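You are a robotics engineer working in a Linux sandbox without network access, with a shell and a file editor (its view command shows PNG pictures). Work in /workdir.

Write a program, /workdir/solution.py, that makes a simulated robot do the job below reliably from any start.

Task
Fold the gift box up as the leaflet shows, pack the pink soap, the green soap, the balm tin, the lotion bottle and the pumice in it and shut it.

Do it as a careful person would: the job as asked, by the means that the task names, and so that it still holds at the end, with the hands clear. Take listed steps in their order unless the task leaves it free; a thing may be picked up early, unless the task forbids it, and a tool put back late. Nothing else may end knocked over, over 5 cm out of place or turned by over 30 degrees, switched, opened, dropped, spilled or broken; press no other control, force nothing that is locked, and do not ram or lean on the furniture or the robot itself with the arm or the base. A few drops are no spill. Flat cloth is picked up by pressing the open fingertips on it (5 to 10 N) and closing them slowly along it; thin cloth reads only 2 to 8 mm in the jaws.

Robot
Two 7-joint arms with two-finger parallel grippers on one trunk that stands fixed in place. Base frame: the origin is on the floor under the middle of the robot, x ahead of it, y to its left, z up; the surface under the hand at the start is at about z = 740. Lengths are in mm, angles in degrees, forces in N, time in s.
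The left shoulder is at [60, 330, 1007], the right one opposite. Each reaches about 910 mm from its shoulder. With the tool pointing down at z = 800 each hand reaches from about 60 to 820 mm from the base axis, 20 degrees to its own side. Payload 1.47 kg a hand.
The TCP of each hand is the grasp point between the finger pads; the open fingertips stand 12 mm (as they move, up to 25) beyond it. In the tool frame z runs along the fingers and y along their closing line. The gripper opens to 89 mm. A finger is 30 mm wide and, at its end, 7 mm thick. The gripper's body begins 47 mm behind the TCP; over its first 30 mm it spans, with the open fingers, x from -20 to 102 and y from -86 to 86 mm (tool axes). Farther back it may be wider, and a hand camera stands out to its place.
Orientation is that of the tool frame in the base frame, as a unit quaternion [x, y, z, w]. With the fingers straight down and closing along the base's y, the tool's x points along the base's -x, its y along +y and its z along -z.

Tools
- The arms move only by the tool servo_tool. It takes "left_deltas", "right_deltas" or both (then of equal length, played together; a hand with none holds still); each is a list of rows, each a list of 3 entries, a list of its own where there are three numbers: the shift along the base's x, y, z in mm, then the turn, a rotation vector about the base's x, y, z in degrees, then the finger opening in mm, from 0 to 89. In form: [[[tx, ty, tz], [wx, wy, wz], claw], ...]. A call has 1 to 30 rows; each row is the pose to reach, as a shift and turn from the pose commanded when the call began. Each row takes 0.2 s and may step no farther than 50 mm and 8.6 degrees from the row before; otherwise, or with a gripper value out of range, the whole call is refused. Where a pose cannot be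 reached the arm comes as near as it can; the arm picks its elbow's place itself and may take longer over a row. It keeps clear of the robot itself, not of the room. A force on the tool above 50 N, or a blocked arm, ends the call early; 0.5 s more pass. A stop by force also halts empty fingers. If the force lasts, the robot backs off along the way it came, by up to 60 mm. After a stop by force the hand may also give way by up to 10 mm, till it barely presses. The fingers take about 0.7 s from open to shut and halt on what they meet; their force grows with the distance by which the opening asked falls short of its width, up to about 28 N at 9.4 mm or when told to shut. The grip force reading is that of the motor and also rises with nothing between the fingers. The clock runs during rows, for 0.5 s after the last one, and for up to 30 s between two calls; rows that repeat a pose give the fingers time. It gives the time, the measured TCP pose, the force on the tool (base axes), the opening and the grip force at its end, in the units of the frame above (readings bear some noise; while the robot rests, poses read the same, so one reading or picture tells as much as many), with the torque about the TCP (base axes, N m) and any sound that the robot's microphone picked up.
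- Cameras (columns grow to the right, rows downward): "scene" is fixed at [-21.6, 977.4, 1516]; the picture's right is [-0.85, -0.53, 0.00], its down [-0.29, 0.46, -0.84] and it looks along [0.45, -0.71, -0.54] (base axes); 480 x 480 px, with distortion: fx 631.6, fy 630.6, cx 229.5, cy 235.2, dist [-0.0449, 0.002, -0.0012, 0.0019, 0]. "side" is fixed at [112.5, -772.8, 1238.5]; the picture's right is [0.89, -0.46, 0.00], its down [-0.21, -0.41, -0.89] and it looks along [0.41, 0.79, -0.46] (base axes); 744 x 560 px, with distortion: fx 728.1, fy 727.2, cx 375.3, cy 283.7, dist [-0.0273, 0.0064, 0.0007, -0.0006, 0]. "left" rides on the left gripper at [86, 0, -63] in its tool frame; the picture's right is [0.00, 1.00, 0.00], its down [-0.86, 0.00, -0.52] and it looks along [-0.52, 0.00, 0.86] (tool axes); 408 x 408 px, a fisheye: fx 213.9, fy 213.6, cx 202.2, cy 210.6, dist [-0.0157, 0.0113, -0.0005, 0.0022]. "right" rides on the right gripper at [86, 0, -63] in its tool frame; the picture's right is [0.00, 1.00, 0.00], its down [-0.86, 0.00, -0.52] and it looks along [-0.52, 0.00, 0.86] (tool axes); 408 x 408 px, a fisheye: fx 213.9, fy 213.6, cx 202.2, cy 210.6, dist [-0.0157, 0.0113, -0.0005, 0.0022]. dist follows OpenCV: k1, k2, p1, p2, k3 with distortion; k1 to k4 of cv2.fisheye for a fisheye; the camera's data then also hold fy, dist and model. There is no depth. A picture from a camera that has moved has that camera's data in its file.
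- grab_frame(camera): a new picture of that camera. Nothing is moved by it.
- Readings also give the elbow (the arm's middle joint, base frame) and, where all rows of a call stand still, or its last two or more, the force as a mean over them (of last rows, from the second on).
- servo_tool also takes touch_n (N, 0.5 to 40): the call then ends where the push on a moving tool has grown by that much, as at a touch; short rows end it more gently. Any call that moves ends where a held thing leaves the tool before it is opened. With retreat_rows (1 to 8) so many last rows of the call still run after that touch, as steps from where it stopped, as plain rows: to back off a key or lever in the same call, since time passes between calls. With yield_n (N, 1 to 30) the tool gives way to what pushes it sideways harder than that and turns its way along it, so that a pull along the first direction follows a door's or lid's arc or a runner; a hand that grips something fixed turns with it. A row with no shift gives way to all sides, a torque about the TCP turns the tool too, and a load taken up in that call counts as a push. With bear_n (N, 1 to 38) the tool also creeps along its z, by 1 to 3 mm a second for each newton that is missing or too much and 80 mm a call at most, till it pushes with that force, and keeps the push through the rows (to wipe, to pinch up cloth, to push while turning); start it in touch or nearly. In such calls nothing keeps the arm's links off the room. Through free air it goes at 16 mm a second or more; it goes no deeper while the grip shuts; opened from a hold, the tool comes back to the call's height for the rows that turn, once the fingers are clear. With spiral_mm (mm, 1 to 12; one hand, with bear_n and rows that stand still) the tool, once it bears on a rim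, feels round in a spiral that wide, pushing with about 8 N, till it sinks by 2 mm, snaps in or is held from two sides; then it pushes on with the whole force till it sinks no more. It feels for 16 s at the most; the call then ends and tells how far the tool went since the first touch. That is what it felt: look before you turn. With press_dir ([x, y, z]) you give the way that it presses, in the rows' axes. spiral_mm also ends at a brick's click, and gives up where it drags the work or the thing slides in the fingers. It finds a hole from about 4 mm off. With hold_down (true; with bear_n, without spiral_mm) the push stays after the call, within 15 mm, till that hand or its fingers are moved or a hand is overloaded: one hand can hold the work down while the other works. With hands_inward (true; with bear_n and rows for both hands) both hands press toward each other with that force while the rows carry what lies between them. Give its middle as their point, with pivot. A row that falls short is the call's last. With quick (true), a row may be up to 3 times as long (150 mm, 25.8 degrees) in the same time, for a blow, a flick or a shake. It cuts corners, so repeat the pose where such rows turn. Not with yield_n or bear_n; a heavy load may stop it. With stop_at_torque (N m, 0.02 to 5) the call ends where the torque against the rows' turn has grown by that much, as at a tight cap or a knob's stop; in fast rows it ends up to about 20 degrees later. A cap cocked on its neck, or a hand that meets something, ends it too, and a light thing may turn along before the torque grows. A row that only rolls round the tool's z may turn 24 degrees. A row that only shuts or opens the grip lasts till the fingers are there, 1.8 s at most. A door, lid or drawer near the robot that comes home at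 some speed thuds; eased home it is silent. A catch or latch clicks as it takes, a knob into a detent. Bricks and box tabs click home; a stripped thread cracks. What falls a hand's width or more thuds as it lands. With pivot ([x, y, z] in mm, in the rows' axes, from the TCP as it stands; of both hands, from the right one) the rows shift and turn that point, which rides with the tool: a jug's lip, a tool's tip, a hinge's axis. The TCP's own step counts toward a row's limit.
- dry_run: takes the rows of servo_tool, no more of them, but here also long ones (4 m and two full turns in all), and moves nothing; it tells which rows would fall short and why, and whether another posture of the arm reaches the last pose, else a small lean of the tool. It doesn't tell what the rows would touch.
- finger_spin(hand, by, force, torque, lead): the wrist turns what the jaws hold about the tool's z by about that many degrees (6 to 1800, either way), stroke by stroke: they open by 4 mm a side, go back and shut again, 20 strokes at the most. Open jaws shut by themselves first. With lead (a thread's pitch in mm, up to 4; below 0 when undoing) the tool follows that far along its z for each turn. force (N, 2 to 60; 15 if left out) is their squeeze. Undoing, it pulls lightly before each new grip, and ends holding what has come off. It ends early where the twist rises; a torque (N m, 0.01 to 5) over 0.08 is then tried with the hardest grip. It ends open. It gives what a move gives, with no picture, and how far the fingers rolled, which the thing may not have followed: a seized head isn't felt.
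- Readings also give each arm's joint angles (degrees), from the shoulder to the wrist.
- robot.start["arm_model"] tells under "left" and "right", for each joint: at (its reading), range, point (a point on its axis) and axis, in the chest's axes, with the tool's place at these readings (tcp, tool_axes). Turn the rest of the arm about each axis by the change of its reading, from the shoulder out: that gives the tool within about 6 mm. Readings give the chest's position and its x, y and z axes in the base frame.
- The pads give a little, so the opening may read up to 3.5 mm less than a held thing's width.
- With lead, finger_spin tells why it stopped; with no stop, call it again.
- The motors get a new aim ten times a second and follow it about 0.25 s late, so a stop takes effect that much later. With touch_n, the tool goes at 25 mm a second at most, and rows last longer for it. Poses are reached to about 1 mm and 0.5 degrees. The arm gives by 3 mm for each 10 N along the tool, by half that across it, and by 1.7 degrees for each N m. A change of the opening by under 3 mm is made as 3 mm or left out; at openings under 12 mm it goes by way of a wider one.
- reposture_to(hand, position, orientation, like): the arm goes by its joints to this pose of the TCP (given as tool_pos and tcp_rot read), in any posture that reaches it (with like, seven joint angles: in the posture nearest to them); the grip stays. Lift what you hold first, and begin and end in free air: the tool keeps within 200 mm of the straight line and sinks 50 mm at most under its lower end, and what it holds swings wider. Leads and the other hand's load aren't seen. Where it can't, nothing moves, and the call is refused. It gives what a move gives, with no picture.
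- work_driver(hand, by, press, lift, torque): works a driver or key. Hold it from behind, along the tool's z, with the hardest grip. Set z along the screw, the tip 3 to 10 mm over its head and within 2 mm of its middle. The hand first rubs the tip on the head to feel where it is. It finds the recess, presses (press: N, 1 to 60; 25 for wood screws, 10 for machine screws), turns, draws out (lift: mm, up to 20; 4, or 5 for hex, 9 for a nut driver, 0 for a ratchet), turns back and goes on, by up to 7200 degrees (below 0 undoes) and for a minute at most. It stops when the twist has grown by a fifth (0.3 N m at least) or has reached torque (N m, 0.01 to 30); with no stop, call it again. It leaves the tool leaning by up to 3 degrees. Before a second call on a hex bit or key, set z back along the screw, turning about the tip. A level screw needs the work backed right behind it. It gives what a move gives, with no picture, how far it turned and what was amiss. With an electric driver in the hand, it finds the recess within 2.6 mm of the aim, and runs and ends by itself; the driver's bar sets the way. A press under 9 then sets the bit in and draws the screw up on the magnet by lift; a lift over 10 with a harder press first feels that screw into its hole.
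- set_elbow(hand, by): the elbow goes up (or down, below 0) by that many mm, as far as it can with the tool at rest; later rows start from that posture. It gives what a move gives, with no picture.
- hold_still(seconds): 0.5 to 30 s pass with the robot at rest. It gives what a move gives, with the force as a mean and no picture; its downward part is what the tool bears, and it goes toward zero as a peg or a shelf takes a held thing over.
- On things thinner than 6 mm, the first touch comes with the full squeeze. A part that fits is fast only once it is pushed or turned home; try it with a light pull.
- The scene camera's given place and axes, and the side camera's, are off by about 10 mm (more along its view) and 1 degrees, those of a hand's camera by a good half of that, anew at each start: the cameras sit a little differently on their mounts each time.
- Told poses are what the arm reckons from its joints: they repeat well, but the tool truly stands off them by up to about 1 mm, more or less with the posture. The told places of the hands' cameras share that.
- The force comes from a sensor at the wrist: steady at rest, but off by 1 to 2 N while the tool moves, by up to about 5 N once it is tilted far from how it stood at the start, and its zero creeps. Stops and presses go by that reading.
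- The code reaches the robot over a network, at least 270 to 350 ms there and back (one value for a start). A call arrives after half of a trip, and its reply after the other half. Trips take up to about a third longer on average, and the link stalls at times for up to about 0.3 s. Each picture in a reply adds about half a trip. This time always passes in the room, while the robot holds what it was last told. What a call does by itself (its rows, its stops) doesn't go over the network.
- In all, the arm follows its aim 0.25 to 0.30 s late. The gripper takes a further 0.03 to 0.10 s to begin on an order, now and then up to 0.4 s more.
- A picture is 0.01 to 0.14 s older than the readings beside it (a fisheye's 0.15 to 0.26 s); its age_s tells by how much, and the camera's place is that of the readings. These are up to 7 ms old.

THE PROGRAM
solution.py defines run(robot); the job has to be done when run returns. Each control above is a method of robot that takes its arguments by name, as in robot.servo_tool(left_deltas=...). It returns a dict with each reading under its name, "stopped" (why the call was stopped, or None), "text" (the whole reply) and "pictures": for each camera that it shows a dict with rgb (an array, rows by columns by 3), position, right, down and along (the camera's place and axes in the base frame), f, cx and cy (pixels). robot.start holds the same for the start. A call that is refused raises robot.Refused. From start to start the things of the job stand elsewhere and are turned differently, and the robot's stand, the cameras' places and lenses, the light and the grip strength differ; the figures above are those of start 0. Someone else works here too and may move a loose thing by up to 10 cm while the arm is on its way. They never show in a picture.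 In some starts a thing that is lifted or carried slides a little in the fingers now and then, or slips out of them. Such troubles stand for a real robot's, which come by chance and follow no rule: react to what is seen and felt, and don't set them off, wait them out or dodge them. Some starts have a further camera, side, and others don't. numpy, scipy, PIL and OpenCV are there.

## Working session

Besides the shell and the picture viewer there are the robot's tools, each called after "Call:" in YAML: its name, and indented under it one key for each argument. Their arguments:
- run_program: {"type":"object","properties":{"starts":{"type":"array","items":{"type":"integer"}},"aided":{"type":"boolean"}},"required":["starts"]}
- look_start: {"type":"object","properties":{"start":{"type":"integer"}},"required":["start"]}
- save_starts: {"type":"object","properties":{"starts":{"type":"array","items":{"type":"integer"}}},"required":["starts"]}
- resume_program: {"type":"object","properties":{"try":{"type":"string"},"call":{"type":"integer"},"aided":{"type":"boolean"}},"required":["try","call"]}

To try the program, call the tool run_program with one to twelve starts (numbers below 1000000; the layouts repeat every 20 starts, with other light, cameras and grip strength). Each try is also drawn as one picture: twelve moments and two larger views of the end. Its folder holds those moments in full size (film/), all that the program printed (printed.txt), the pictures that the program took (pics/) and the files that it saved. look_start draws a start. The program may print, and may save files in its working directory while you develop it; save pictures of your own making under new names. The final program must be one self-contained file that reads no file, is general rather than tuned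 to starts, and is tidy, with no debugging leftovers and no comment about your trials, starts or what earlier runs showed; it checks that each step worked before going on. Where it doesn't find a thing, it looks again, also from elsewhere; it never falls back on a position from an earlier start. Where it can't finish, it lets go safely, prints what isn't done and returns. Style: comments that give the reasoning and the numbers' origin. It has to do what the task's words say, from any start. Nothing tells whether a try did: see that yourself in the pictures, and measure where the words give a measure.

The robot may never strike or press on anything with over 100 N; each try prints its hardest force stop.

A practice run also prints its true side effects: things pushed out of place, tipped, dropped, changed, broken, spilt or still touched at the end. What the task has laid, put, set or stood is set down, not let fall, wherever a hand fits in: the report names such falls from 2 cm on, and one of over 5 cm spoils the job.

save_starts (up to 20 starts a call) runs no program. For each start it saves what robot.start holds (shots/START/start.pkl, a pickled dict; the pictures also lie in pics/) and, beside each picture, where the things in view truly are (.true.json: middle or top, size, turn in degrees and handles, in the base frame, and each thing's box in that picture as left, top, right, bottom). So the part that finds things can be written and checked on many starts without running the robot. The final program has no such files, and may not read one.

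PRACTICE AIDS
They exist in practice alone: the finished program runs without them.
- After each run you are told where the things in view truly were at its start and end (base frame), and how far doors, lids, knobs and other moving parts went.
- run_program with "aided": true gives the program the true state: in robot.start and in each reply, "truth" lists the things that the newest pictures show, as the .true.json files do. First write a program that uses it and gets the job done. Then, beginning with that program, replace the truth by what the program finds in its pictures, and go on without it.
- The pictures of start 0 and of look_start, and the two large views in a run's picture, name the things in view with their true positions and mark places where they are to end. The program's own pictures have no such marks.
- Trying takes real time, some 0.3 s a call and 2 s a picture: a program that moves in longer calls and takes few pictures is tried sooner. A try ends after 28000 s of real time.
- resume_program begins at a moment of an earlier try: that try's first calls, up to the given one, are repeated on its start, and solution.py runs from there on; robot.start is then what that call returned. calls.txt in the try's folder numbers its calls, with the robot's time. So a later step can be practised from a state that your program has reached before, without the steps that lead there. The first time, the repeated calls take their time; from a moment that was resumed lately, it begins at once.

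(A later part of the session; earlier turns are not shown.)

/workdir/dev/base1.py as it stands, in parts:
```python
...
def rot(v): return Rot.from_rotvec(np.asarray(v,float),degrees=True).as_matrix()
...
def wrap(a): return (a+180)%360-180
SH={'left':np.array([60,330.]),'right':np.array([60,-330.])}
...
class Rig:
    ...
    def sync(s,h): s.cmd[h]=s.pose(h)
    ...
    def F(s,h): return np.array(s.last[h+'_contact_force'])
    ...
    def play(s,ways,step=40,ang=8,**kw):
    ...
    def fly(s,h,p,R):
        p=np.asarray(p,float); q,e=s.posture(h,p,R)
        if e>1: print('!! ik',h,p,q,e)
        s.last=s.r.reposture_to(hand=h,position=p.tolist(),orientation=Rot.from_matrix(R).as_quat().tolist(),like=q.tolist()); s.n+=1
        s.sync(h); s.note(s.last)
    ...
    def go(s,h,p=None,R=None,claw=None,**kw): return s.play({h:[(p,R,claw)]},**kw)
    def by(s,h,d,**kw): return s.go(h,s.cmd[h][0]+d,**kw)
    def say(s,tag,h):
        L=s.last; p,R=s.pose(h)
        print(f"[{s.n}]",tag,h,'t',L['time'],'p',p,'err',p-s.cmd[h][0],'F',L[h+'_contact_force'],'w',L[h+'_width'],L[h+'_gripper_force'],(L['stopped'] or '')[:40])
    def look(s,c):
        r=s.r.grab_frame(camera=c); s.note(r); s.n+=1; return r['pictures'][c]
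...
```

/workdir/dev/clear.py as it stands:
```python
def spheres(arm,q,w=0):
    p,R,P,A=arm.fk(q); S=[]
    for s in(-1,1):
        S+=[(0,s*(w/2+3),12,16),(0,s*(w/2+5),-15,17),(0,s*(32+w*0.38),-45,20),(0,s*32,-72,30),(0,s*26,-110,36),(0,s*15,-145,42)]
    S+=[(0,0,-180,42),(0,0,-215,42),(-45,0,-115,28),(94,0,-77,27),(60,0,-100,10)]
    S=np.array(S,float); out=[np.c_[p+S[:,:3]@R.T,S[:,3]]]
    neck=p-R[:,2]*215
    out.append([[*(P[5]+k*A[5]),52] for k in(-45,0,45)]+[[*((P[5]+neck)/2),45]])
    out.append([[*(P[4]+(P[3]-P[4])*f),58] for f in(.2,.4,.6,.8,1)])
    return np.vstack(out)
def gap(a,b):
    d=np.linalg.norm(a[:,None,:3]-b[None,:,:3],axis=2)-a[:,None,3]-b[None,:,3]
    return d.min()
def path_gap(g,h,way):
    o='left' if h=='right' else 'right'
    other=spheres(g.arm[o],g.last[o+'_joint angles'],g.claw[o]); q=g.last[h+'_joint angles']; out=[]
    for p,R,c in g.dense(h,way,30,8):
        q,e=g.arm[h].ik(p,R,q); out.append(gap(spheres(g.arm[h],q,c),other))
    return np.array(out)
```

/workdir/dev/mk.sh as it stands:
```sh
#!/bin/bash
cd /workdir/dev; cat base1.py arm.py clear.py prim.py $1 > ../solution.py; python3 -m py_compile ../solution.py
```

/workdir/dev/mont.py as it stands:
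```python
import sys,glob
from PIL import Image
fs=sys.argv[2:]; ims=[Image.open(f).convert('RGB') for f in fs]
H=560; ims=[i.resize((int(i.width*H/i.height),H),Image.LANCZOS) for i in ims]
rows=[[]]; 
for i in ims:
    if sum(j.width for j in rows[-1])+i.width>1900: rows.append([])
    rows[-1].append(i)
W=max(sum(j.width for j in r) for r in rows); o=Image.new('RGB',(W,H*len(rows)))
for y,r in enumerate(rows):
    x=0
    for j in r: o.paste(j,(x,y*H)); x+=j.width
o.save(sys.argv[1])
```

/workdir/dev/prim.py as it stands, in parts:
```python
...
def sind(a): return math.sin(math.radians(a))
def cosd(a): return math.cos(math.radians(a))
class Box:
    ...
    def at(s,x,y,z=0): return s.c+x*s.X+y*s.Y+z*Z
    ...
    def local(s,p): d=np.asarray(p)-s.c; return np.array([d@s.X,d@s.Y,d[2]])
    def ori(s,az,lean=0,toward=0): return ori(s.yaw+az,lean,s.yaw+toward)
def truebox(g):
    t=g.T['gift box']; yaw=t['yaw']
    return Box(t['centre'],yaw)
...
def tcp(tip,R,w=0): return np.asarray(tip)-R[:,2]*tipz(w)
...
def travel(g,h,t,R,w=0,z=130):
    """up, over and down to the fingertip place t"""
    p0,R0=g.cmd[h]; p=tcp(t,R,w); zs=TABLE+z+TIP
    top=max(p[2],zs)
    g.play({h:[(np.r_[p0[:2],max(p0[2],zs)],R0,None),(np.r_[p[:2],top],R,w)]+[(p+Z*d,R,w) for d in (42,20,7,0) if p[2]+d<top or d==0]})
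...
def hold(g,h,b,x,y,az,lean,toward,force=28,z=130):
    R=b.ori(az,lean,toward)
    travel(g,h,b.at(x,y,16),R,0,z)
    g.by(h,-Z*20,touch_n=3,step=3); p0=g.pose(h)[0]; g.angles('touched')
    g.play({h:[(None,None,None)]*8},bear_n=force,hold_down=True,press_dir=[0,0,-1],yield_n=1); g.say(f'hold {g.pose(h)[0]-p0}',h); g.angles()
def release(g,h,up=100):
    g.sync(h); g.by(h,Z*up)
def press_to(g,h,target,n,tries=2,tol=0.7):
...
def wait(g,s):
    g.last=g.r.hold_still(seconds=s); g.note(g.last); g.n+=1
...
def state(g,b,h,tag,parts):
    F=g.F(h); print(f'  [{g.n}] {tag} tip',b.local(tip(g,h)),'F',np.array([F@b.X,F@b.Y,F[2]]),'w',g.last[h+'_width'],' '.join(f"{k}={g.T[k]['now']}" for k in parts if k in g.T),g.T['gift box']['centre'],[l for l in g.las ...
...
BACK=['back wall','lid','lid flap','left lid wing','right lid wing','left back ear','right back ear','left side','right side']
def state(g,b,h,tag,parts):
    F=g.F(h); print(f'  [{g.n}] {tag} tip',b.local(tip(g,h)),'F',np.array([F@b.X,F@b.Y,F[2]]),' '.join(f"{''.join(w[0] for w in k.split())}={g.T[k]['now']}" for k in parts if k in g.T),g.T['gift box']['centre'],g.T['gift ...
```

```bash
cd /workdir; head -22 runs/032_start0/printed.txt | cut -c1-330; sed -n '182,210p' runs/032_start0/calls.txt | tr '\n' ';'
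```

```text
     lf=99.9 rlw=99.8 rbe=70.4 lbe=79.5 rs=89.4 ls=88.7 [367.0, 172.0, 742.0] -89.0 0
  [4] table  r  46.3 z  0.90 Fn   0.2 Fz  -0.2 Ft  -0.1 ang [0.3, 0.1, -0.1] [367.0, 172.0, 742.0] 432.1
  [5] edge   r  38.6 z  0.70 Fn   4.0 Fz   1.3 Ft  -0.2 ang [0.3, 0.1, -0.1] [367.0, 172.0, 742.0] 434.1
  [6] more   r  38.7 z  0.80 Fn   8.1 Fz   1.6 Ft  -0.6 ang [0.3, 0.1, -0.1] [367.0, 172.0, 742.0] 435.4
  [7] more   r  38.6 z  0.80 Fn  10.7 Fz   1.7 Ft  -0.2 ang [0.3, 0.1, -0.1] [367.0, 172.0, 742.0] 436.4
  [8] up 3   r  38.5 z  1.90 Fn  10.8 Fz  -0.5 Ft  -1.3 ang [1.7, 0.1, -0.1] [367.0, 172.0, 742.0] 437.9
  [9] up 8   r  38.2 z  4.50 Fn  10.4 Fz  -1.1 Ft  -1.8 ang [5.7, 0.1, -0.1] [367.0, 172.0, 742.0] 439.3
  [10] up 13  r  38.0 z  7.40 Fn  11.3 Fz  -1.8 Ft  -1.2 ang [10.0, 0.1, -0.1] [367.0, 172.0, 742.0] 440.7
  [11] up 18  r  37.2 z 10.30 Fn  11.0 Fz  -1.8 Ft  -0.4 ang [14.0, 0.1, -0.1] [367.0, 172.0, 742.0] 442.1
  [12] up 24  r  36.1 z 15.10 Fn  11.9 Fz  -0.9 Ft   0.1 ang [21.2, 0.1, -0.1] [367.0, 172.0, 742.0] 443.6
  [13] up 32  r  33.3 z 20.70 Fn  11.2 Fz   0.5 Ft   0.7 ang [29.8, 0.1, -0.1] [367.0, 172.0, 742.0] 445.0
  [14] up 45  r  26.8 z 29.60 Fn  10.4 Fz   3.8 Ft   2.5 ang [46.0, 0.1, -0.1] [367.0, 172.0, 742.0] 446.4
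  [15] over   r -27.1 z 13.00 Fn   1.5 Fz   3.5 Ft   0.4 ang [159.4, 0.1, -0.1] [367.0, 172.0, 742.0] 449.9
  [17] let go r  21.4 z 20.50 Fn   0.5 Fz   0.0 Ft  -0.0 ang [92.3, 0.1, -0.1] [367.0, 172.0, 742.0] 457.5
     lf=99.9 rlw=99.7 rbe=70.4 llw=92.3 lbe=79.5 rs=89.4 ls=88.7 [367.0, 172.0, 742.0] -89.0 0
     lf=99.9 rlw=99.7 rbe=70.4 llw=92.3 lbe=79.5 rs=89.4 ls=88.7 [363.0, 168.0, 742.0] -90.0 0
!! stopped in row 12 (right hand): the force on the tool passed its limit at 56 N (the readings are from after the stop); the commanded pose is now the measured one []
  [23] hold tip [ 59.2 -70.6  45.4] F [ 0.4  1.5 -0.2] bw=-0.0 l=-0.0 lf=99.8 llw=92.2 rlw=99.7 lbe=79.5 rbe=70.4 ls=88.7 rs=89.3 [374.0, 170.0, 742.0] 0
  [26] table  r 198.0 z  3.30 Fn   0.6 Fz  -1.9 Ft   0.3 ang [-0.0, 0.3, 103.3] [373.0, 170.0, 742.0] 476.9
  [27] edge   r 189.6 z  7.00 Fn   9.8 Fz  -1.6 Ft   2.4 ang [-0.0, 1.9, 105.9] [365.0, 171.0, 742.0] 478.9
  [28] up 3   r 188.6 z 16.60 Fn  10.6 Fz  -1.2 Ft   2.1 ang [-0.0, 4.7, 105.9] [365.0, 171.0, 742.0] 480.4
  [29] up 8   r 187.0 z 32.20 Fn   7.2 Fz  -0.8 Ft   1.6 ang [-0.0, 7.7, 105.9] [365.0, 171.0, 742.0] 481.8
182 422.6 s hold_still;183 422.9 s grab_frame;184 425.7 s servo_tool;185 430.3 s servo_tool;186 432.1 s servo_tool;187 434.1 s servo_tool;188 435.4 s servo_tool;189 436.4 s servo_tool;190 437.9 s servo_tool;191 439.3 s servo_tool;192 440.7 s servo_tool;193 442.1 s servo_tool;194 443.6 s servo_tool;195 445.0 s servo_tool;196 446.4 s servo_tool;197 449.9 s servo_tool;198 453.7 s hold_still;199 457.5 s servo_tool;200 459.8 s servo_tool;201 462.0 s servo_tool;202 465.2 s servo_tool;203 468.7 s servo_tool;204 469.9 s servo_tool;205 472.3 s servo_tool;206 472.6 s grab_frame;207 475.2 s servo_tool;208 476.9 s servo_tool;209 478.9 s servo_tool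;210 480.4 s servo_tool;
```

View /workdir/runs/032_start0/film.png

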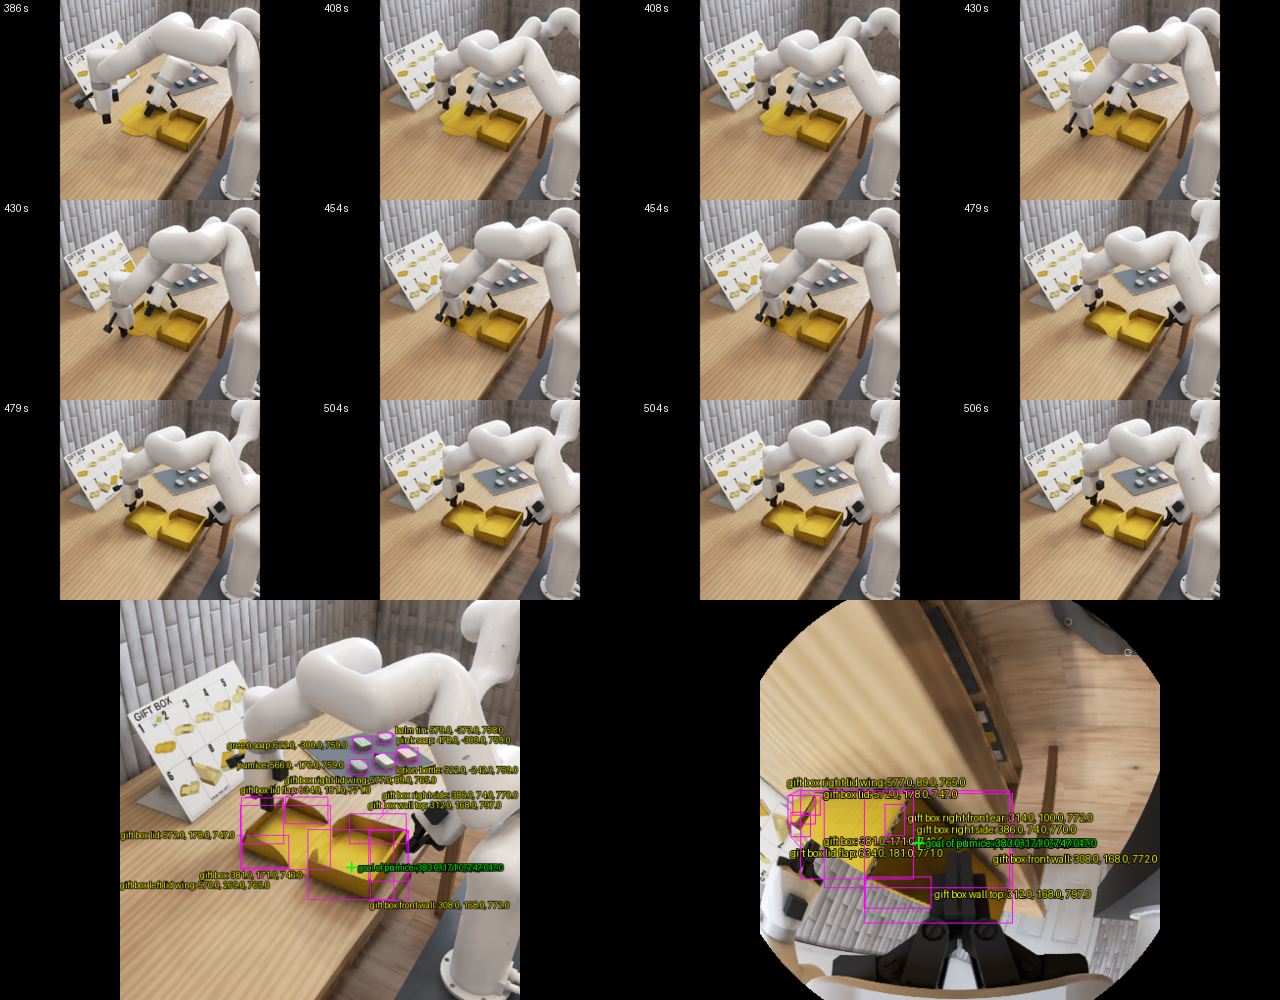

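```bash
cd /workdir; cat > dev/e9.py <<'E'
def run(robot):
    g=Rig(robot); g.look('right'); b=truebox(g); h='right'
    g.go('right',b.at(170,150,150),b.ori(0))
    hold(g,'left',b,-35,10,180,30,180,force=25)
    b=truebox(g); g.look('right')
    R=b.ori(90,8,90)
    travel(g,h,b.at(90,185,16),R,40,z=90); state(g,b,h,'over wing',BACK)
    g.go(h,None,None,0); state(g,b,h,'pinched',BACK)
    p0,R0=g.cmd[h]; H=b.at(0,73.6,2)
    a0=0
    for a1 in (10,20,35,50,65,78,88):
        g.play({h:[(H+rot(b.X*a)@(p0-H),rot(b.X*a)@R0,0) for a in np.linspace(a0,a1,4)[1:]]},step=12); a0=a1
        state(g,b,h,f'{a1}',BACK); print('      ',g.last['right_joint angles'],g.last['right_torque'])
    g.look('scene'); g.look('side')
    wait(g,5)
    g.play({h:[(H+rot(b.X*a)@(p0-H),rot(b.X*a)@R0,0) for a in np.linspace(a0,50,7)[1:]]},step=12); state(g,b,h,'back',BACK)
    g.go(h,None,None,30); state(g,b,h,'open',BACK)
    g.by(h,-g.cmd[h][1][:,2]*60); state(g,b,h,'out',BACK)
    g.look('scene')
E
dev/mk.sh e9.py
```

```text
(no output)
```

Call:
resume_program:
  try: "032_start0"
  call: 201
  aided: true

```text
start 0: the program ran to its end; ended at 510 s after 23 calls; force stops 0; side effects: gift box is still touched; picture: runs/033_start0/film.png
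truly, at the start (base frame, mm): gift box middle [453.0, 130.0, 741.0], turned -54.0 degrees; pink soap middle [478.0, -309.0, 759.0], turned -30.0 degrees; gift box inside top [454.0, 131.0, 743.0], turned -54.0 degrees; green soap middle [622.0, -300.0, 759.0], turned -30.0 degrees; balm tin middle [579.0, -373.0, 758.0], turned -30.0 degrees; lotion bottle middle [522.0, -242.0, 759.0], turned -30.0 degrees; pumice middle [566.0, -176.0, 759.0], turned -30.0 degrees; gift box right side middle [525.0, 33.0, 741.0], turned to 0.0 degrees (shut 90.0, open 0.0); gift box front wall middle [374.0, 72.0, 741.0], turned to -0.0 degrees (shut 90.0, open 0.0); gift box right front ear middle [444.0, -26.0, 741.0], turned to -0.0 degrees (shut 90.0, open 0.0); gift box wall top middle [352.0, 55.0, 741.0], turned to -0.0 degrees (shut 90.0, open 0.0); gift box inner wall middle [330.0, 39.0, 741.0], turned to -0.0 degrees (shut 90.0, open 0.0); gift box back wall middle [532.0, 188.0, 741.0], turned to -0.0 degrees (shut 90.0, open 0.0); gift box right back ear middle [603.0, 91.0, 741.0], turned to 0.0 degrees (shut 90.0, open 0.0); gift box left side middle [381.0, 227.0, 741.0], turned to 0.0 degrees (shut 90.0, open 0.0); gift box left front ear middle [301.0, 168.0, 741.0], turned to -0.0 degrees (shut 90.0, open 0.0)
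truly, at the end (base frame, mm): gift box middle [362.0, 171.0, 741.0], turned -91.0 degrees; pink soap middle [478.0, -309.0, 759.0], turned -30.0 degrees; gift box inside top [364.0, 171.0, 743.0], turned -91.0 degrees; green soap middle [622.0, -300.0, 759.0], turned -30.0 degrees; balm tin middle [579.0, -373.0, 758.0], turned -30.0 degrees; lotion bottle middle [522.0, -242.0, 759.0], turned -30.0 degrees; pumice middle [566.0, -176.0, 759.0], turned -30.0 degrees; gift box left side middle [365.0, 268.0, 766.0], turned to 88.3 degrees (shut 90.0, open 0.0); gift box left back ear middle [439.0, 239.0, 766.0], turned to 80.9 degrees (shut 90.0, open 0.0); gift box inner wall middle [295.0, 173.0, 768.0], turned to 108.2 degrees (shut 90.0, open 0.0); gift box wall top middle [291.0, 173.0, 791.0], turned to 70.5 degrees (shut 90.0, open 0.0); gift box front wall middle [288.0, 173.0, 766.0], turned to 89.8 degrees (shut 90.0, open 0.0); gift box back wall middle [458.0, 168.0, 752.0], turned to 26.6 degrees (shut 90.0, open 0.0); gift box right lid wing middle [514.0, 75.0, 828.0], turned to 90.1 degrees (shut 90.0, open 0.0); gift box right back ear middle [436.0, 98.0, 766.0], turned to 80.8 degrees (shut 90.0, open 0.0); gift box right front ear middle [290.0, 105.0, 766.0], turned to 89.9 degrees (shut 90.0, open 0.0)
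truly, parts that move: gift box right side turns from 90 (shut) to 0 (open) degrees: 0 at the start, 0 to 89.4 on the way, 88.3 at the end; gift box front wall turns from 90 (shut) to 0 (open) degrees: -0 at the start, -0 to 89.8 on the way, 89.8 at the end; gift box right front ear turns from 90 (shut) to 0 (open) degrees: -0 at the start, -0 to 89.9 on the way, 89.9 at the end; gift box wall top turns from 90 (shut) to 0 (open) degrees: -0 at the start, -0 to 79 on the way, 70.5 at the end; gift box inner wall turns from 90 (shut) to 0 (open) degrees: -0 at the start, -0 to 108.2 on the way, 108.2 at the end; gift box back wall turns from 90 (shut) to 0 (open) degrees: -0 at the start, -0.1 to 63 on the way, 26.6 at the end; gift box right back ear turns from 90 (shut) to 0 (open) degrees: 0 at the start, 0 to 87 on the way, 80.8 at the end; gift box left side turns from 90 (shut) to 0 (open) degrees: 0 at the start, 0 to 88.7 on the way, 88.3 at the end
. 0.] F [-3.9, -0.2, 28.0] w 0.0 22.1 
     rlw=99.7 lf=99.9 llw=92.3 rbe=70.4 lbe=79.5 rs=89.3 ls=88.7 wt=79.0 fw=89.5 rfe=89.6 [364.0, 168.0, 741.0] -90.0 0
  [8] over wing tip [ 90.2 185.3  15.3] F [1.1 0.1 0.1] bw=0.1 l=0.0 lf=99.9 llw=92.3 rlw=99.7 lbe=79.5 rbe=70.4 ls=88.7 rs=89.3 [364.0, 168.0, 741.0] 0
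  [9] pinched tip [ 91.1 185.4  15.8] F [ 3.5 -0.4  0.1] bw=0.2 l=-0.3 lf=99.9 llw=92.3 rlw=90.3 lbe=79.5 rbe=70.4 ls=88.7 rs=89.3 [364.0, 168.0, 741.0] 0
  [10] 10 tip [ 90.6 181.5  34.1] F [ 2.2  1.4 -2.9] bw=9.1 l=0.9 lf=99.9 llw=92.3 rlw=90.4 lbe=79.5 rbe=70.4 ls=88.7 rs=89.3 [364.0, 169.0, 741.0] 0
       [26.4, 43.2, 18.4, 85.8, -17.7, 52.5, 50.6] [0.13, -0.1, 0.08]
  [11] 20 tip [ 91.3 174.5  49.9] F [ 1.1  3.5 -7.9] bw=13.0 l=7.6 lf=99.9 llw=92.3 rlw=89.8 lbe=79.5 rbe=71.0 ls=88.7 rs=89.3 [364.0, 168.0, 742.0] 1
       [29.3, 35.2, 15.8, 98.2, -27.3, 41.3, 61.2] [0.08, -0.33, 0.08]
  [12] 35 tip [ 93.  158.6  73.6] F [ 2.5  5.6 -8.6] bw=14.2 l=21.1 lf=99.9 llw=92.3 rlw=87.1 lbe=79.5 rbe=71.7 ls=88.7 rs=89.3 [361.0, 167.0, 747.0] 4
       [39.7, 26.5, 6.5, 110.4, -45.6, 31.9, 81.6] [-0.2, -0.32, 0.3]
  [13] 50 tip [ 95.1 137.7  90.7] F [ 4.   6.6 -9.8] bw=15.4 l=35.4 lf=99.9 llw=92.3 rlw=85.3 lbe=79.5 rbe=72.7 ls=88.6 rs=89.3 [358.0, 167.0, 751.0] 6
       [52.1, 21.5, -2.1, 118.0, -72.1, 32.9, 110.2] [-0.55, -0.28, 0.48]
  [14] 65 tip [ 96.8 112.2 103.1] F [ 5.1  8.5 -9.5] bw=17.0 l=49.3 lf=99.9 llw=92.3 rlw=83.4 lbe=79.5 rbe=73.8 ls=88.6 rs=89.3 [354.0, 167.0, 754.0] 7
       [61.3, 19.9, -3.1, 123.8, -90.9, 45.8, 133.1] [-0.75, -0.28, 0.28]
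  [15] 78 tip [ 97.5  88.3 108.5] F [  6.   10.3 -10.1] bw=18.9 l=60.6 lf=99.9 llw=92.3 rlw=81.5 lbe=79.5 rbe=75.1 ls=88.6 rs=89.3 [349.0, 168.0, 755.0] 8
       [68.0, 22.3, -1.7, 127.5, -98.5, 61.2, 146.1] [-0.86, -0.28, 0.13]
  [16] 88 tip [ 99.1  70.3 109.4] F [ 8.5 12.2 -8.7] bw=21.6 l=60.6 lf=99.9 llw=92.3 rlw=81.5 lbe=79.5 rbe=76.7 ls=88.6 rs=87.8 [347.0, 168.0, 755.0] 7
       [73.1, 27.1, -0.8, 128.3, -100.2, 73.8, 153.4] [-0.88, -0.11, -0.03]
  [20] back tip [ 92.4 133.5  94.1] F [ 4.1  0.7 -5.9] bw=41.9 l=9.0 lf=99.9 llw=92.3 rlw=88.9 lbe=84.4 rbe=84.4 ls=88.3 rs=87.8 [362.0, 171.0, 742.0] 1
  [21] open tip [ 91.7 135.   93.9] F [ 0.4  1.7 -1.2] bw=26.6 l=19.7 lf=99.9 llw=92.3 rlw=90.1 lbe=80.9 rbe=80.8 ls=88.3 rs=87.8 [362.0, 171.0, 741.0] 0
  [22] out tip [ 90.   94.1 140.8] F [ 0.9  1.6 -1.3] bw=26.6 l=19.7 lf=99.9 llw=92.3 rlw=90.1 lbe=80.9 rbe=80.8 ls=88.3 rs=88.3 [362.0, 171.0, 741.0] 0
```

```bash
cd /workdir; cat > dev/e9.py <<'E'
def refold(g,h,b,sx,final):
    sy=1; H=b.at(sx*96.5,72,14); R=b.ori(0 if sx>0 else 180)
    def P(a,gap=0):
        d=-sx*sind(a)*b.X+sy*cosd(a)*b.Y; n=sx*cosd(a)*b.X+sy*sind(a)*b.Y
        return H+d*34+n*(15+gap)
    travel(g,h,P(45),R,z=90)
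    g.play({h:[(tcp(P(a),R),R,0) for a in np.linspace(45,final,12)]},step=9); state(g,b,h,'ear',BACK); wait(g,2)
    g.play({h:[(tcp(P(a),R),R,0) for a in np.linspace(final,60,8)]},step=9); state(g,b,h,'let go',BACK); g.by(h,Z*100)
def run(robot):
    g=Rig(robot); g.look('right'); b=truebox(g); h='right'
    hold(g,'right',b,40,-10,0,30,0,force=20); b=truebox(g)
    refold(g,'left',b,-1,162)
    release(g,'right',100); g.go('right',b.at(170,150,150),b.ori(0))
    hold(g,'left',b,-40,10,180,30,180,force=20)
    b=truebox(g); g.look('right')
    refold(g,'right',b,1,162)
    R=b.ori(90,8,90)
    travel(g,h,b.at(90,185,16),R,40,z=90); state(g,b,h,'over wing',BACK)
    g.go(h,None,None,0); state(g,b,h,'pinched',BACK)
    p0,R0=g.cmd[h]; H=b.at(0,73.6,2)
    a0=0
    for a1 in (10,20,35,50,65,78,88):
        g.play({h:[(H+rot(b.X*a)@(p0-H),rot(b.X*a)@R0,0) for a in np.linspace(a0,a1,4)[1:]]},step=12); a0=a1
        state(g,b,h,f'{a1}',BACK); print('      ',g.last['right_joint angles'],g.last['right_torque'])
    wait(g,5)
    g.play({h:[(H+rot(b.X*a)@(p0-H),rot(b.X*a)@R0,0) for a in np.linspace(a0,50,7)[1:]]},step=12); state(g,b,h,'back',BACK)
    g.go(h,None,None,30); state(g,b,h,'open',BACK)
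    g.by(h,-g.cmd[h][1][:,2]*60); state(g,b,h,'out',BACK)
    g.look('scene')
E
dev/mk.sh e9.py
```

```text
(no output)
```

Call:
resume_program:
  try: "032_start0"
  call: 201
  aided: true

```text
start 0: the program ran to its end; ended at 546 s after 35 calls; force stops 0; side effects: gift box is still touched; picture: runs/034_start0/film.png
truly, at the start (base frame, mm): gift box middle [453.0, 130.0, 741.0], turned -54.0 degrees; pink soap middle [478.0, -309.0, 759.0], turned -30.0 degrees; gift box inside top [454.0, 131.0, 743.0], turned -54.0 degrees; green soap middle [622.0, -300.0, 759.0], turned -30.0 degrees; balm tin middle [579.0, -373.0, 758.0], turned -30.0 degrees; lotion bottle middle [522.0, -242.0, 759.0], turned -30.0 degrees; pumice middle [566.0, -176.0, 759.0], turned -30.0 degrees; gift box right side middle [525.0, 33.0, 741.0], turned to 0.0 degrees (shut 90.0, open 0.0); gift box front wall middle [374.0, 72.0, 741.0], turned to -0.0 degrees (shut 90.0, open 0.0); gift box right front ear middle [444.0, -26.0, 741.0], turned to -0.0 degrees (shut 90.0, open 0.0); gift box wall top middle [352.0, 55.0, 741.0], turned to -0.0 degrees (shut 90.0, open 0.0); gift box inner wall middle [330.0, 39.0, 741.0], turned to -0.0 degrees (shut 90.0, open 0.0); gift box back wall middle [532.0, 188.0, 741.0], turned to -0.0 degrees (shut 90.0, open 0.0); gift box right back ear middle [603.0, 91.0, 741.0], turned to 0.0 degrees (shut 90.0, open 0.0); gift box left side middle [381.0, 227.0, 741.0], turned to 0.0 degrees (shut 90.0, open 0.0); gift box left front ear middle [301.0, 168.0, 741.0], turned to -0.0 degrees (shut 90.0, open 0.0)
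truly, at the end (base frame, mm): gift box middle [362.0, 171.0, 741.0], turned -94.0 degrees; pink soap middle [478.0, -309.0, 759.0], turned -30.0 degrees; gift box inside top [364.0, 171.0, 743.0], turned -94.0 degrees; green soap middle [622.0, -300.0, 759.0], turned -30.0 degrees; balm tin middle [579.0, -373.0, 758.0], turned -30.0 degrees; lotion bottle middle [522.0, -242.0, 759.0], turned -30.0 degrees; pumice middle [566.0, -176.0, 759.0], turned -30.0 degrees; gift box left side middle [369.0, 268.0, 766.0], turned to 88.6 degrees (shut 90.0, open 0.0); gift box left back ear middle [436.0, 236.0, 766.0], turned to 93.8 degrees (shut 90.0, open 0.0); gift box inner wall middle [295.0, 176.0, 767.0], turned to 100.1 degrees (shut 90.0, open 0.0); gift box wall top middle [291.0, 176.0, 790.0], turned to 78.9 degrees (shut 90.0, open 0.0); gift box front wall middle [288.0, 176.0, 766.0], turned to 89.5 degrees (shut 90.0, open 0.0); gift box back wall middle [457.0, 165.0, 753.0], turned to 28.5 degrees (shut 90.0, open 0.0); gift box right lid wing middle [522.0, 67.0, 819.0], turned to 88.1 degrees (shut 90.0, open 0.0); gift box right back ear middle [424.0, 97.0, 766.0], turned to 98.1 degrees (shut 90.0, open 0.0); gift box right front ear middle [287.0, 109.0, 766.0], turned to 89.6 degrees (shut 90.0, open 0.0)
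truly, parts that move: gift box right side turns from 90 (shut) to 0 (open) degrees: 0 at the start, 0 to 89.4 on the way, 89.3 at the end; gift box front wall turns from 90 (shut) to 0 (open) degrees: -0 at the start, -0 to 89.5 on the way, 89.5 at the end; gift box right front ear turns from 90 (shut) to 0 (open) degrees: -0 at the start, -0 to 89.6 on the way, 89.6 at the end; gift box wall top turns from 90 (shut) to 0 (open) degrees: -0 at the start, -0 to 79 on the way, 78.9 at the end; gift box inner wall turns from 90 (shut) to 0 (open) degrees: -0 at the start, -0 to 100.1 on the way, 100.1 at the end; gift box back wall turns from 90 (shut) to 0 (open) degrees: -0 at the start, -0 to 75.2 on the way, 28.5 at the end; gift box right back ear turns from 90 (shut) to 0 (open) degrees: 0 at the start, 0 to 172 on the way, 98.1 at the end; gift box left side turns from 90 (shut) to 0 (open) degrees: 0 at the start, 0 to 88.7 on the way, 88.6 at the end
64.0, 168.0, 741.0] 0
  [20] let go tip [76.6 96.1  3.2] F [-1.1 -1.2  4.1] bw=0.1 l=0.0 lf=99.9 llw=92.2 rlw=99.7 lbe=93.8 rbe=98.2 ls=88.7 rs=89.3 [364.0, 168.0, 741.0] 0
  [22] over wing tip [ 94.6 181.8   4.6] F [ 0.7 -0.1  1.2] bw=0.1 l=-0.1 lf=99.8 llw=92.2 rlw=99.7 lbe=93.8 rbe=98.2 ls=88.7 rs=89.3 [364.0, 168.0, 741.0] 0
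  [23] pinched tip [ 92.7 181.5   5.4] F [-1.9  0.3  2.7] bw=0.1 l=-0.1 lf=99.8 llw=92.2 rlw=90.2 lbe=93.8 rbe=98.2 ls=88.7 rs=89.3 [364.0, 168.0, 741.0] 0
  [24] 10 tip [ 94.5 178.1  22.2] F [-2.   1.5 -2.7] bw=7.7 l=2.2 lf=99.8 llw=92.2 rlw=90.4 lbe=93.8 rbe=98.2 ls=88.7 rs=89.3 [363.0, 168.0, 741.0] 0
       [22.8, 43.9, 23.0, 88.3, -23.6, 50.6, 55.2] [0.25, -0.15, -0.1]
  [25] 20 tip [ 95.4 171.8  40.3] F [-0.5  3.2 -2.5] bw=17.5 l=2.6 lf=99.8 llw=92.2 rlw=90.1 lbe=93.8 rbe=98.2 ls=88.7 rs=89.3 [363.0, 167.0, 741.0] 0
       [26.6, 35.9, 18.8, 99.5, -31.4, 40.5, 64.8] [0.2, -0.04, -0.18]
  [26] 35 tip [ 95.7 156.8  65.3] F [ 0.4  5.6 -2.7] bw=32.6 l=2.8 lf=99.8 llw=92.2 rlw=89.9 lbe=93.8 rbe=98.2 ls=88.7 rs=89.3 [362.0, 168.0, 741.0] 0
       [37.6, 27.0, 8.7, 111.4, -50.9, 31.4, 87.6] [0.19, -0.27, -0.16]
  [27] 50 tip [ 96.1 135.   86.3] F [ 0.9  6.6 -0.2] bw=48.7 l=2.1 lf=99.8 llw=92.2 rlw=89.5 lbe=93.8 rbe=98.2 ls=88.7 rs=89.3 [362.0, 168.0, 741.0] 0
       [49.7, 21.7, 1.1, 118.7, -76.7, 34.2, 116.4] [0.17, -0.31, -0.06]
  [28] 65 tip [ 95.8 109.7 101.1] F [1.  7.  1.9] bw=64.3 l=1.4 lf=99.8 llw=92.2 rlw=89.2 lbe=93.8 rbe=98.1 ls=88.7 rs=89.3 [361.0, 168.0, 741.0] 0
       [58.5, 20.2, 0.7, 124.4, -93.7, 48.0, 137.5] [0.17, -0.42, 0.06]
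  [29] 78 tip [ 96.   86.2 107.5] F [1.3 9.2 4.6] bw=75.2 l=3.5 lf=99.8 llw=92.2 rlw=88.7 lbe=93.8 rbe=98.1 ls=88.7 rs=89.3 [361.0, 168.0, 741.0] 0
       [65.5, 23.1, 1.9, 127.7, -100.3, 64.1, 149.7] [0.03, -0.32, 0.15]
  [30] 88 tip [ 99.6  67.5 106.9] F [6.  9.5 6.7] bw=70.4 l=17.7 lf=99.8 llw=92.2 rlw=84.7 lbe=93.8 rbe=98.1 ls=88.7 rs=89.3 [356.0, 171.0, 741.0] 0
       [70.7, 28.3, 2.5, 128.3, -101.3, 76.9, 156.7] [-0.09, -0.06, -0.01]
  [32] back tip [ 98.5 134.1  84.8] F [ 4.3  3.1 -0.8] bw=45.4 l=4.6 lf=99.8 llw=92.2 rlw=88.0 lbe=93.8 rbe=98.1 ls=88.6 rs=89.3 [362.0, 171.0, 741.0] 0
  [33] open tip [ 98.2 134.9  84. ] F [-0.1  1.1 -1.5] bw=28.5 l=5.2 lf=99.8 llw=92.2 rlw=88.1 lbe=93.8 rbe=98.1 ls=88.6 rs=89.3 [362.0, 171.0, 741.0] 0
  [34] out tip [ 94.6  91.8 128.6] F [ 0.6  1.5 -1.1] bw=28.5 l=5.2 lf=99.8 llw=92.2 rlw=88.1 lbe=93.8 rbe=98.1 ls=88.6 rs=89.3 [362.0, 171.0, 741.0] 0
```

```bash
cd /workdir; sed -n '219,226p' runs/034_start0/calls.txt | tr '\n' ';'; python3 - <<'E'
s=open('dev/prim.py').read()
s=s.replace("g.sync(h); g.by(h,Z*up)","g.sync(h); g.by(h,Z*up); g.sync(h)")
open('dev/prim.py','w').write(s)
E
cat > dev/e10.py <<'E'
def pack(g,h,b,name,x,y,az,width):
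    t=g.T[name]; c=np.array(t['centre']); arm=math.degrees(math.atan2(c[1]-SH[h][1],c[0]-SH[h][0]))
    a=min((t['yaw'],t['yaw']+180),key=lambda a:abs(wrap(a-arm-70)))
    R=ori(a); w=width+24
    travel(g,h,np.r_[c[:2],752],R,w,z=110); F0=g.F(h)
    g.go(h,None,None,width-10); g.say('grip '+name,h)
    g.by(h,Z*100); print('   weight',g.F(h)-F0,g.T[name]['centre'])
    R=b.ori(az); p=g.cmd[h][0]; q=tcp(b.at(x,y,18),R,width)
    g.play({h:[(np.r_[q[:2],p[2]],R,None),(q+Z*40,R,None),(q+Z*15,R,None),(q,R,None)]}); state(g,b,h,'over',[])
    g.by(h,-Z*16,touch_n=3,step=3); state(g,b,h,'down',[]); g.say('',h)
    g.go(h,None,None,width+6); state(g,b,h,'open',[]); g.by(h,Z*100); g.sync(h)
    print('   ',name,b.local(g.T[name]['centre']),g.T[name]['yaw'],g.T[name]['tilt'],g.T['gift box']['centre'],g.T['gift box']['yaw'])
def run(robot):
    g=Rig(robot); g.look('right'); b=truebox(g); h='right'
    R=b.ori(90,8,90)
    travel(g,h,b.at(90,185,16),R,40,z=90); state(g,b,h,'over wing',BACK)
    g.go(h,None,None,0); state(g,b,h,'pinched',BACK)
    p0,R0=g.cmd[h]; H=b.at(0,73.6,1.5)
    a0=0
    for a1 in (35,65,80,89):
        g.play({h:[(H+rot(b.X*a)@(p0-H),rot(b.X*a)@R0,0) for a in np.linspace(a0,a1,6)[1:]]},step=12); a0=a1
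        state(g,b,h,f'{a1}',BACK); print('      ',g.last['right_joint angles'],g.last['right_torque'])
    wait(g,8)
    g.play({h:[(H+rot(b.X*a)@(p0-H),rot(b.X*a)@R0,0) for a in np.linspace(a0,50,7)[1:]]},step=12); state(g,b,h,'back',BACK)
    g.go(h,None,None,30); state(g,b,h,'open',BACK)
    g.by(h,-g.cmd[h][1][:,2]*60); state(g,b,h,'out',BACK)
    release(g,'left',100); g.go('left',[450,480,950],ori(0))
    g.fly(h,[500,-200,950],ori(90)); g.look('right'); b=truebox(g)
    pack(g,h,b,'lotion bottle',-36,33,180,32)
    pack(g,h,b,'balm tin',46,35,-90,44)
    pack(g,h,b,'pink soap',-57,-24,-90,38)
    pack(g,h,b,'green soap',57,-24,-90,38)
    pack(g,h,b,'pumice',0,-22,-90,38)
    g.by(h,Z*60); g.look('right'); g.look('scene')
E
dev/mk.sh e10.py
```

```text
219 508.5 s servo_tool;220 511.3 s hold_still;221 515.1 s servo_tool;222 516.7 s servo_tool;223 521.0 s servo_tool;224 522.4 s servo_tool;225 523.9 s servo_tool;226 525.3 s servo_tool;
```

Call:
resume_program:
  try: "034_start0"
  call: 222
  aided: true

```text
start 0: the program ran to its end; ended at 645 s after 53 calls; force stops 0; side effects: none; picture: runs/035_start0/film.png
truly, at the start (base frame, mm): gift box middle [453.0, 130.0, 741.0], turned -54.0 degrees; pink soap middle [478.0, -309.0, 759.0], turned -30.0 degrees; gift box inside top [454.0, 131.0, 743.0], turned -54.0 degrees; green soap middle [622.0, -300.0, 759.0], turned -30.0 degrees; balm tin middle [579.0, -373.0, 758.0], turned -30.0 degrees; lotion bottle middle [522.0, -242.0, 759.0], turned -30.0 degrees; pumice middle [566.0, -176.0, 759.0], turned -30.0 degrees; gift box right side middle [525.0, 33.0, 741.0], turned to 0.0 degrees (shut 90.0, open 0.0); gift box front wall middle [374.0, 72.0, 741.0], turned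 to -0.0 degrees (shut 90.0, open 0.0); gift box right front ear middle [444.0, -26.0, 741.0], turned to -0.0 degrees (shut 90.0, open 0.0); gift box wall top middle [352.0, 55.0, 741.0], turned to -0.0 degrees (shut 90.0, open 0.0); gift box inner wall middle [330.0, 39.0, 741.0], turned to -0.0 degrees (shut 90.0, open 0.0); gift box back wall middle [532.0, 188.0, 741.0], turned to -0.0 degrees (shut 90.0, open 0.0); gift box right back ear middle [603.0, 91.0, 741.0], turned to 0.0 degrees (shut 90.0, open 0.0); gift box left side middle [381.0, 227.0, 741.0], turned to 0.0 degrees (shut 90.0, open 0.0); gift box left front ear middle [301.0, 168.0, 741.0], turned to -0.0 degrees (shut 90.0, open 0.0)
truly, at the end (base frame, mm): gift box middle [361.0, 170.0, 741.0], turned -91.0 degrees; pink soap middle [339.0, 228.0, 753.0], turned 0.0 degrees; gift box inside top [363.0, 170.0, 743.0], turned -91.0 degrees; green soap middle [338.0, 113.0, 753.0], turned -1.0 degrees; balm tin middle [397.0, 124.0, 752.0], turned -1.0 degrees; lotion bottle middle [396.0, 206.0, 753.0], turned -91.0 degrees; pumice middle [342.0, 173.0, 753.0], turned -1.0 degrees; gift box wall top middle [290.0, 172.0, 790.0], turned to 78.9 degrees (shut 90.0, open 0.0); gift box inner wall middle [294.0, 172.0, 767.0], turned to 100.1 degrees (shut 90.0, open 0.0); gift box front wall middle [287.0, 172.0, 766.0], turned to 89.5 degrees (shut 90.0, open 0.0); gift box right front ear middle [289.0, 104.0, 766.0], turned to 89.6 degrees (shut 90.0, open 0.0); gift box left side middle [364.0, 267.0, 766.0], turned to 88.6 degrees (shut 90.0, open 0.0); gift box right side middle [359.0, 73.0, 766.0], turned to 89.1 degrees (shut 90.0, open 0.0); gift box right back ear middle [426.0, 98.0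, 766.0], turned to 98.1 degrees (shut 90.0, open 0.0); gift box left back ear middle [433.0, 239.0, 766.0], turned to 90.9 degrees (shut 90.0, open 0.0); gift box back wall middle [457.0, 168.0, 753.0], turned to 29.3 degrees (shut 90.0, open 0.0)
truly, parts that move: gift box right side turns from 90 (shut) to 0 (open) degrees: 0 at the start, 0 to 89.4 on the way, 89.1 at the end; gift box front wall turns from 90 (shut) to 0 (open) degrees: -0 at the start, -0 to 89.5 on the way, 89.5 at the end; gift box right front ear turns from 90 (shut) to 0 (open) degrees: -0 at the start, -0 to 89.6 on the way, 89.6 at the end; gift box wall top turns from 90 (shut) to 0 (open) degrees: -0 at the start, -0 to 79 on the way, 78.9 at the end; gift box inner wall turns from 90 (shut) to 0 (open) degrees: -0 at the start, -0 to 100.1 on the way, 100.1 at the end; gift box back wall turns from 90 (shut) to 0 (open) degrees: -0 at the start, -0 to 73.4 on the way, 29.3 at the end; gift box right back ear turns from 90 (shut) to 0 (open) degrees: 0 at the start, 0 to 172 on the way, 98.1 at the end; gift box left side turns from 90 (shut) to 0 (open) degrees: 0 at the start, 0 to 88.7 on the way, 88.6 at the end
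hand): the force
  [21] open tip [-36.2  33.1   4.8] F [0.6 0.2 0.2]  [363.0, 171.0, 741.0] 0
    lotion bottle [-35.6  33.4  13. ] -91.0 0 [363.0, 171.0, 741.0] -91.0
[24] grip balm tin right t 579.9 p [ 578.9 -373.1  773.9] err [-0.1 -0.1  1.2] F [0.3, -0.4, 0.0] w 43.2 22.2 
   weight [-0.4 -0.2  0. ] [579.0, -374.0, 858.0]
  [26] over tip [45.7 35.4 18.8] F [ 0.3  0.3 -0.2]  [363.0, 171.0, 741.0] 0
  [27] down tip [45.4 35.1  4. ] F [0.6 0.6 1.4]  [363.0, 171.0, 741.0] 0
[27]  right t 588.0 p [397.3 124.9 768.2] err [0.1 0.5 2.4] F [0.6, -0.6, 1.4] w 43.2 22.1 
  [28] open tip [45.8 35.2  3.7] F [ 0.6  0.5 -0.2]  [363.0, 171.0, 741.0] 0
    balm tin [45.4 35.8 12. ] -1.0 0 [363.0, 171.0, 741.0] -91.0
[31] grip pink soap right t 596.3 p [ 478.6 -308.   773.4] err [ 0.6  1.  -0.6] F [0.5, -0.6, 0.4] w 38.1 25.2 
   weight [-0.1 -0.3 -0.7] [478.0, -308.0, 859.0]
  [33] over tip [-58.4 -23.9  17.5] F [ 0.9  0.5 -0.4]  [363.0, 171.0, 741.0] 0
  [34] down tip [-58.4 -23.    3.7] F [ 1.5  0.8 -0.4]  [362.0, 171.0, 741.0] 0
[34]  right t 604.8 p [341.1 229.8 768. ] err [0. 0. 0.] F [0.8, -1.5, -0.4] w 38.1 25.3 stopped in row 6 (right hand): the force
  [35] open tip [-58.2 -23.9   4.2] F [0.8 0.7 0.1]  [362.0, 173.0, 741.0] 0
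    pink soap [-59.6 -24.   13. ] -1.0 0 [362.0, 173.0, 741.0] -92.0
[38] grip green soap right t 614.3 p [ 622.  -299.7  774.3] err [0.  0.3 0.3] F [0.4, -0.2, -0.1] w 38.1 25.3 
   weight [ 0.1 -0.4 -0.8] [621.0, -300.0, 858.0]
  [40] over tip [ 56.3 -24.8  17.8] F [ 0.5  0.3 -0.6]  [362.0, 173.0, 741.0] 0
  [41] down tip [ 56.  -24.2   4.2] F [0.7 0.9 0. ]  [362.0, 173.0, 741.0] 0
[41]  right t 622.5 p [337.8 115.4 768.5] err [0. 0. 0.] F [0.9, -0.7, 0.0] w 38.1 24.7 stopped in row 6 (right hand): the force
  [42] open tip [ 56.6 -23.6   4.9] F [-0.2  0.7  0.2]  [361.0, 170.0, 741.0] 0
    green soap [ 58.4 -24.   13. ] -1.0 0 [361.0, 170.0, 741.0] -91.0
[45] grip pumice right t 631.0 p [ 565.9 -175.6  774.6] err [-0.1  0.4  0.6] F [0.8, -0.5, 0.0] w 38.1 24.8 
   weight [-0.1  0.2 -0.2] [566.0, -176.0, 859.0]
  [47] over tip [ -0.2 -22.1  18.7] F [ 0.4  0.5 -0.2]  [361.0, 170.0, 741.0] 0
  [48] down tip [ -1.  -21.8   4.3] F [1.  0.9 0.1]  [361.0, 170.0, 741.0] 0
[48]  right t 639.5 p [341.2 172.4 768.6] err [0. 0. 0.] F [0.9, -1.0, 0.1] w 38.1 24.7 stopped in row 6 (right hand): the force
  [49] open tip [ -1.  -21.9   4.8] F [ 0.6  0.9 -0.5]  [361.0, 170.0, 741.0] 0
    pumice [ -1.6 -21.   13. ] -1.0 0 [361.0, 170.0, 741.0] -91.0
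```

```bash
cd /workdir; head -22 runs/035_start0/printed.txt | cut -c1-330; python3 dev/mont.py m.png $(ls runs/035_start0/pics/*.png | tail -2); tail -3 runs/035_start0/calls.txt
```

```text
  [2] over wing tip [ 89.9 184.6  15.9] F [ 1.1 -0.2  0. ] bw=0.1 l=-0.1 lf=99.8 rlw=99.7 lbe=93.8 rbe=98.2 ls=88.7 rs=89.3 [364.0, 168.0, 741.0] 0
  [3] pinched tip [ 90.9 185.1  16.7] F [ 3.7  0.1 -0.3] bw=0.2 l=-0.2 lf=99.8 rlw=90.5 lbe=93.8 rbe=98.2 ls=88.7 rs=89.3 [364.0, 168.0, 741.0] 0
  [4] 35 tip [ 90.7 157.1  76.3] F [ 1.9  3.1 -4.1] bw=33.5 l=1.5 lf=99.8 rlw=90.4 lbe=93.8 rbe=98.2 ls=88.7 rs=89.3 [365.0, 169.0, 741.0] 0
       [35.3, 26.6, 11.6, 110.1, -48.2, 33.2, 83.5] [0.07, -0.18, 0.1]
  [5] 65 tip [ 90.6 108.1 107.7] F [ 2.3  4.2 -3.4] bw=63.9 l=1.1 lf=99.8 rlw=90.6 lbe=93.8 rbe=98.2 ls=88.7 rs=89.3 [365.0, 169.0, 741.0] 0
       [55.5, 19.2, 3.6, 123.9, -92.1, 47.1, 134.1] [-0.09, -0.15, 0.13]
  [6] 80 tip [ 93.3  80.5 111.9] F [ 5.6  5.6 -4. ] bw=73.4 l=6.0 lf=99.8 rlw=90.0 lbe=93.8 rbe=98.2 ls=88.7 rs=89.3 [363.0, 168.0, 741.0] 0
       [63.3, 22.4, 5.1, 127.9, -100.0, 65.2, 148.5] [0.04, 0.09, -0.01]
  [7] 89 tip [ 96.1  65.3 111.6] F [ 9.2  7.  -2.1] bw=71.3 l=12.8 lf=99.8 rlw=87.5 lbe=93.8 rbe=98.2 ls=88.7 rs=89.3 [357.0, 170.0, 742.0] 0
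       [67.8, 26.9, 5.6, 128.5, -101.4, 76.6, 154.9] [0.1, 0.49, -0.22]
  [9] back tip [ 91.7 134.2  95.4] F [ 3.8  1.7 -4. ] bw=49.8 l=-3.5 lf=99.8 rlw=89.6 lbe=93.8 rbe=98.1 ls=88.6 rs=89.3 [363.0, 171.0, 742.0] 0
  [10] open tip [ 91.6 134.3  94.9] F [ 0.7  1.5 -1.2] bw=29.6 l=-0.6 lf=99.8 rlw=89.8 lbe=93.8 rbe=98.1 ls=88.6 rs=89.3 [363.0, 171.0, 741.0] 0
  [11] out tip [ 90.6  93.8 140.6] F [ 0.4  1.4 -1.4] bw=29.6 l=-0.6 lf=99.8 rlw=89.8 lbe=93.8 rbe=98.1 ls=88.6 rs=89.3 [363.0, 171.0, 741.0] 0
[17] grip lotion bottle right t 562.8 p [ 521.  -241.5  775. ] err [-1.   0.5  0.2] F [0.7, -0.8, 0.1] w 32.0 24.7 
   weight [-0.1  0.2  0.1] [522.0, -242.0, 860.0]
  [19] over tip [-36.8  33.1  18.2] F [ 0.5  0.4 -0.9]  [363.0, 171.0, 741.0] 0
  [20] down tip [-36.6  32.8   4.8] F [ 0.6  0.3 -0.1]  [363.0, 171.0, 741.0] 0
[20]  right t 570.5 p [396.4 207.  768.9] err [0. 0. 0.] F [0.3, -0.6, -0.1] w 32.0 24.7 stopped in row 6 (right hand): the force
  [21] open tip [-36.2  33.1   4.8] F [0.6 0.2 0.2]  [363.0, 171.0, 741.0] 0
    lotion bottle [-35.6  33.4  13. ] -91.0 0 [363.0, 171.0, 741.0] -91.0
[24] grip balm tin right t 579.9 p [ 578.9 -373.1  773.9] err [-0.1 -0.1  1.2] F [0.3, -0.4, 0.0] w 43.2 22.2 
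   weight [-0.4 -0.2  0. ] [579.0, -374.0, 858.0]
273 644.2 s servo_tool
274 644.5 s grab_frame
275 644.9 s grab_frame
```

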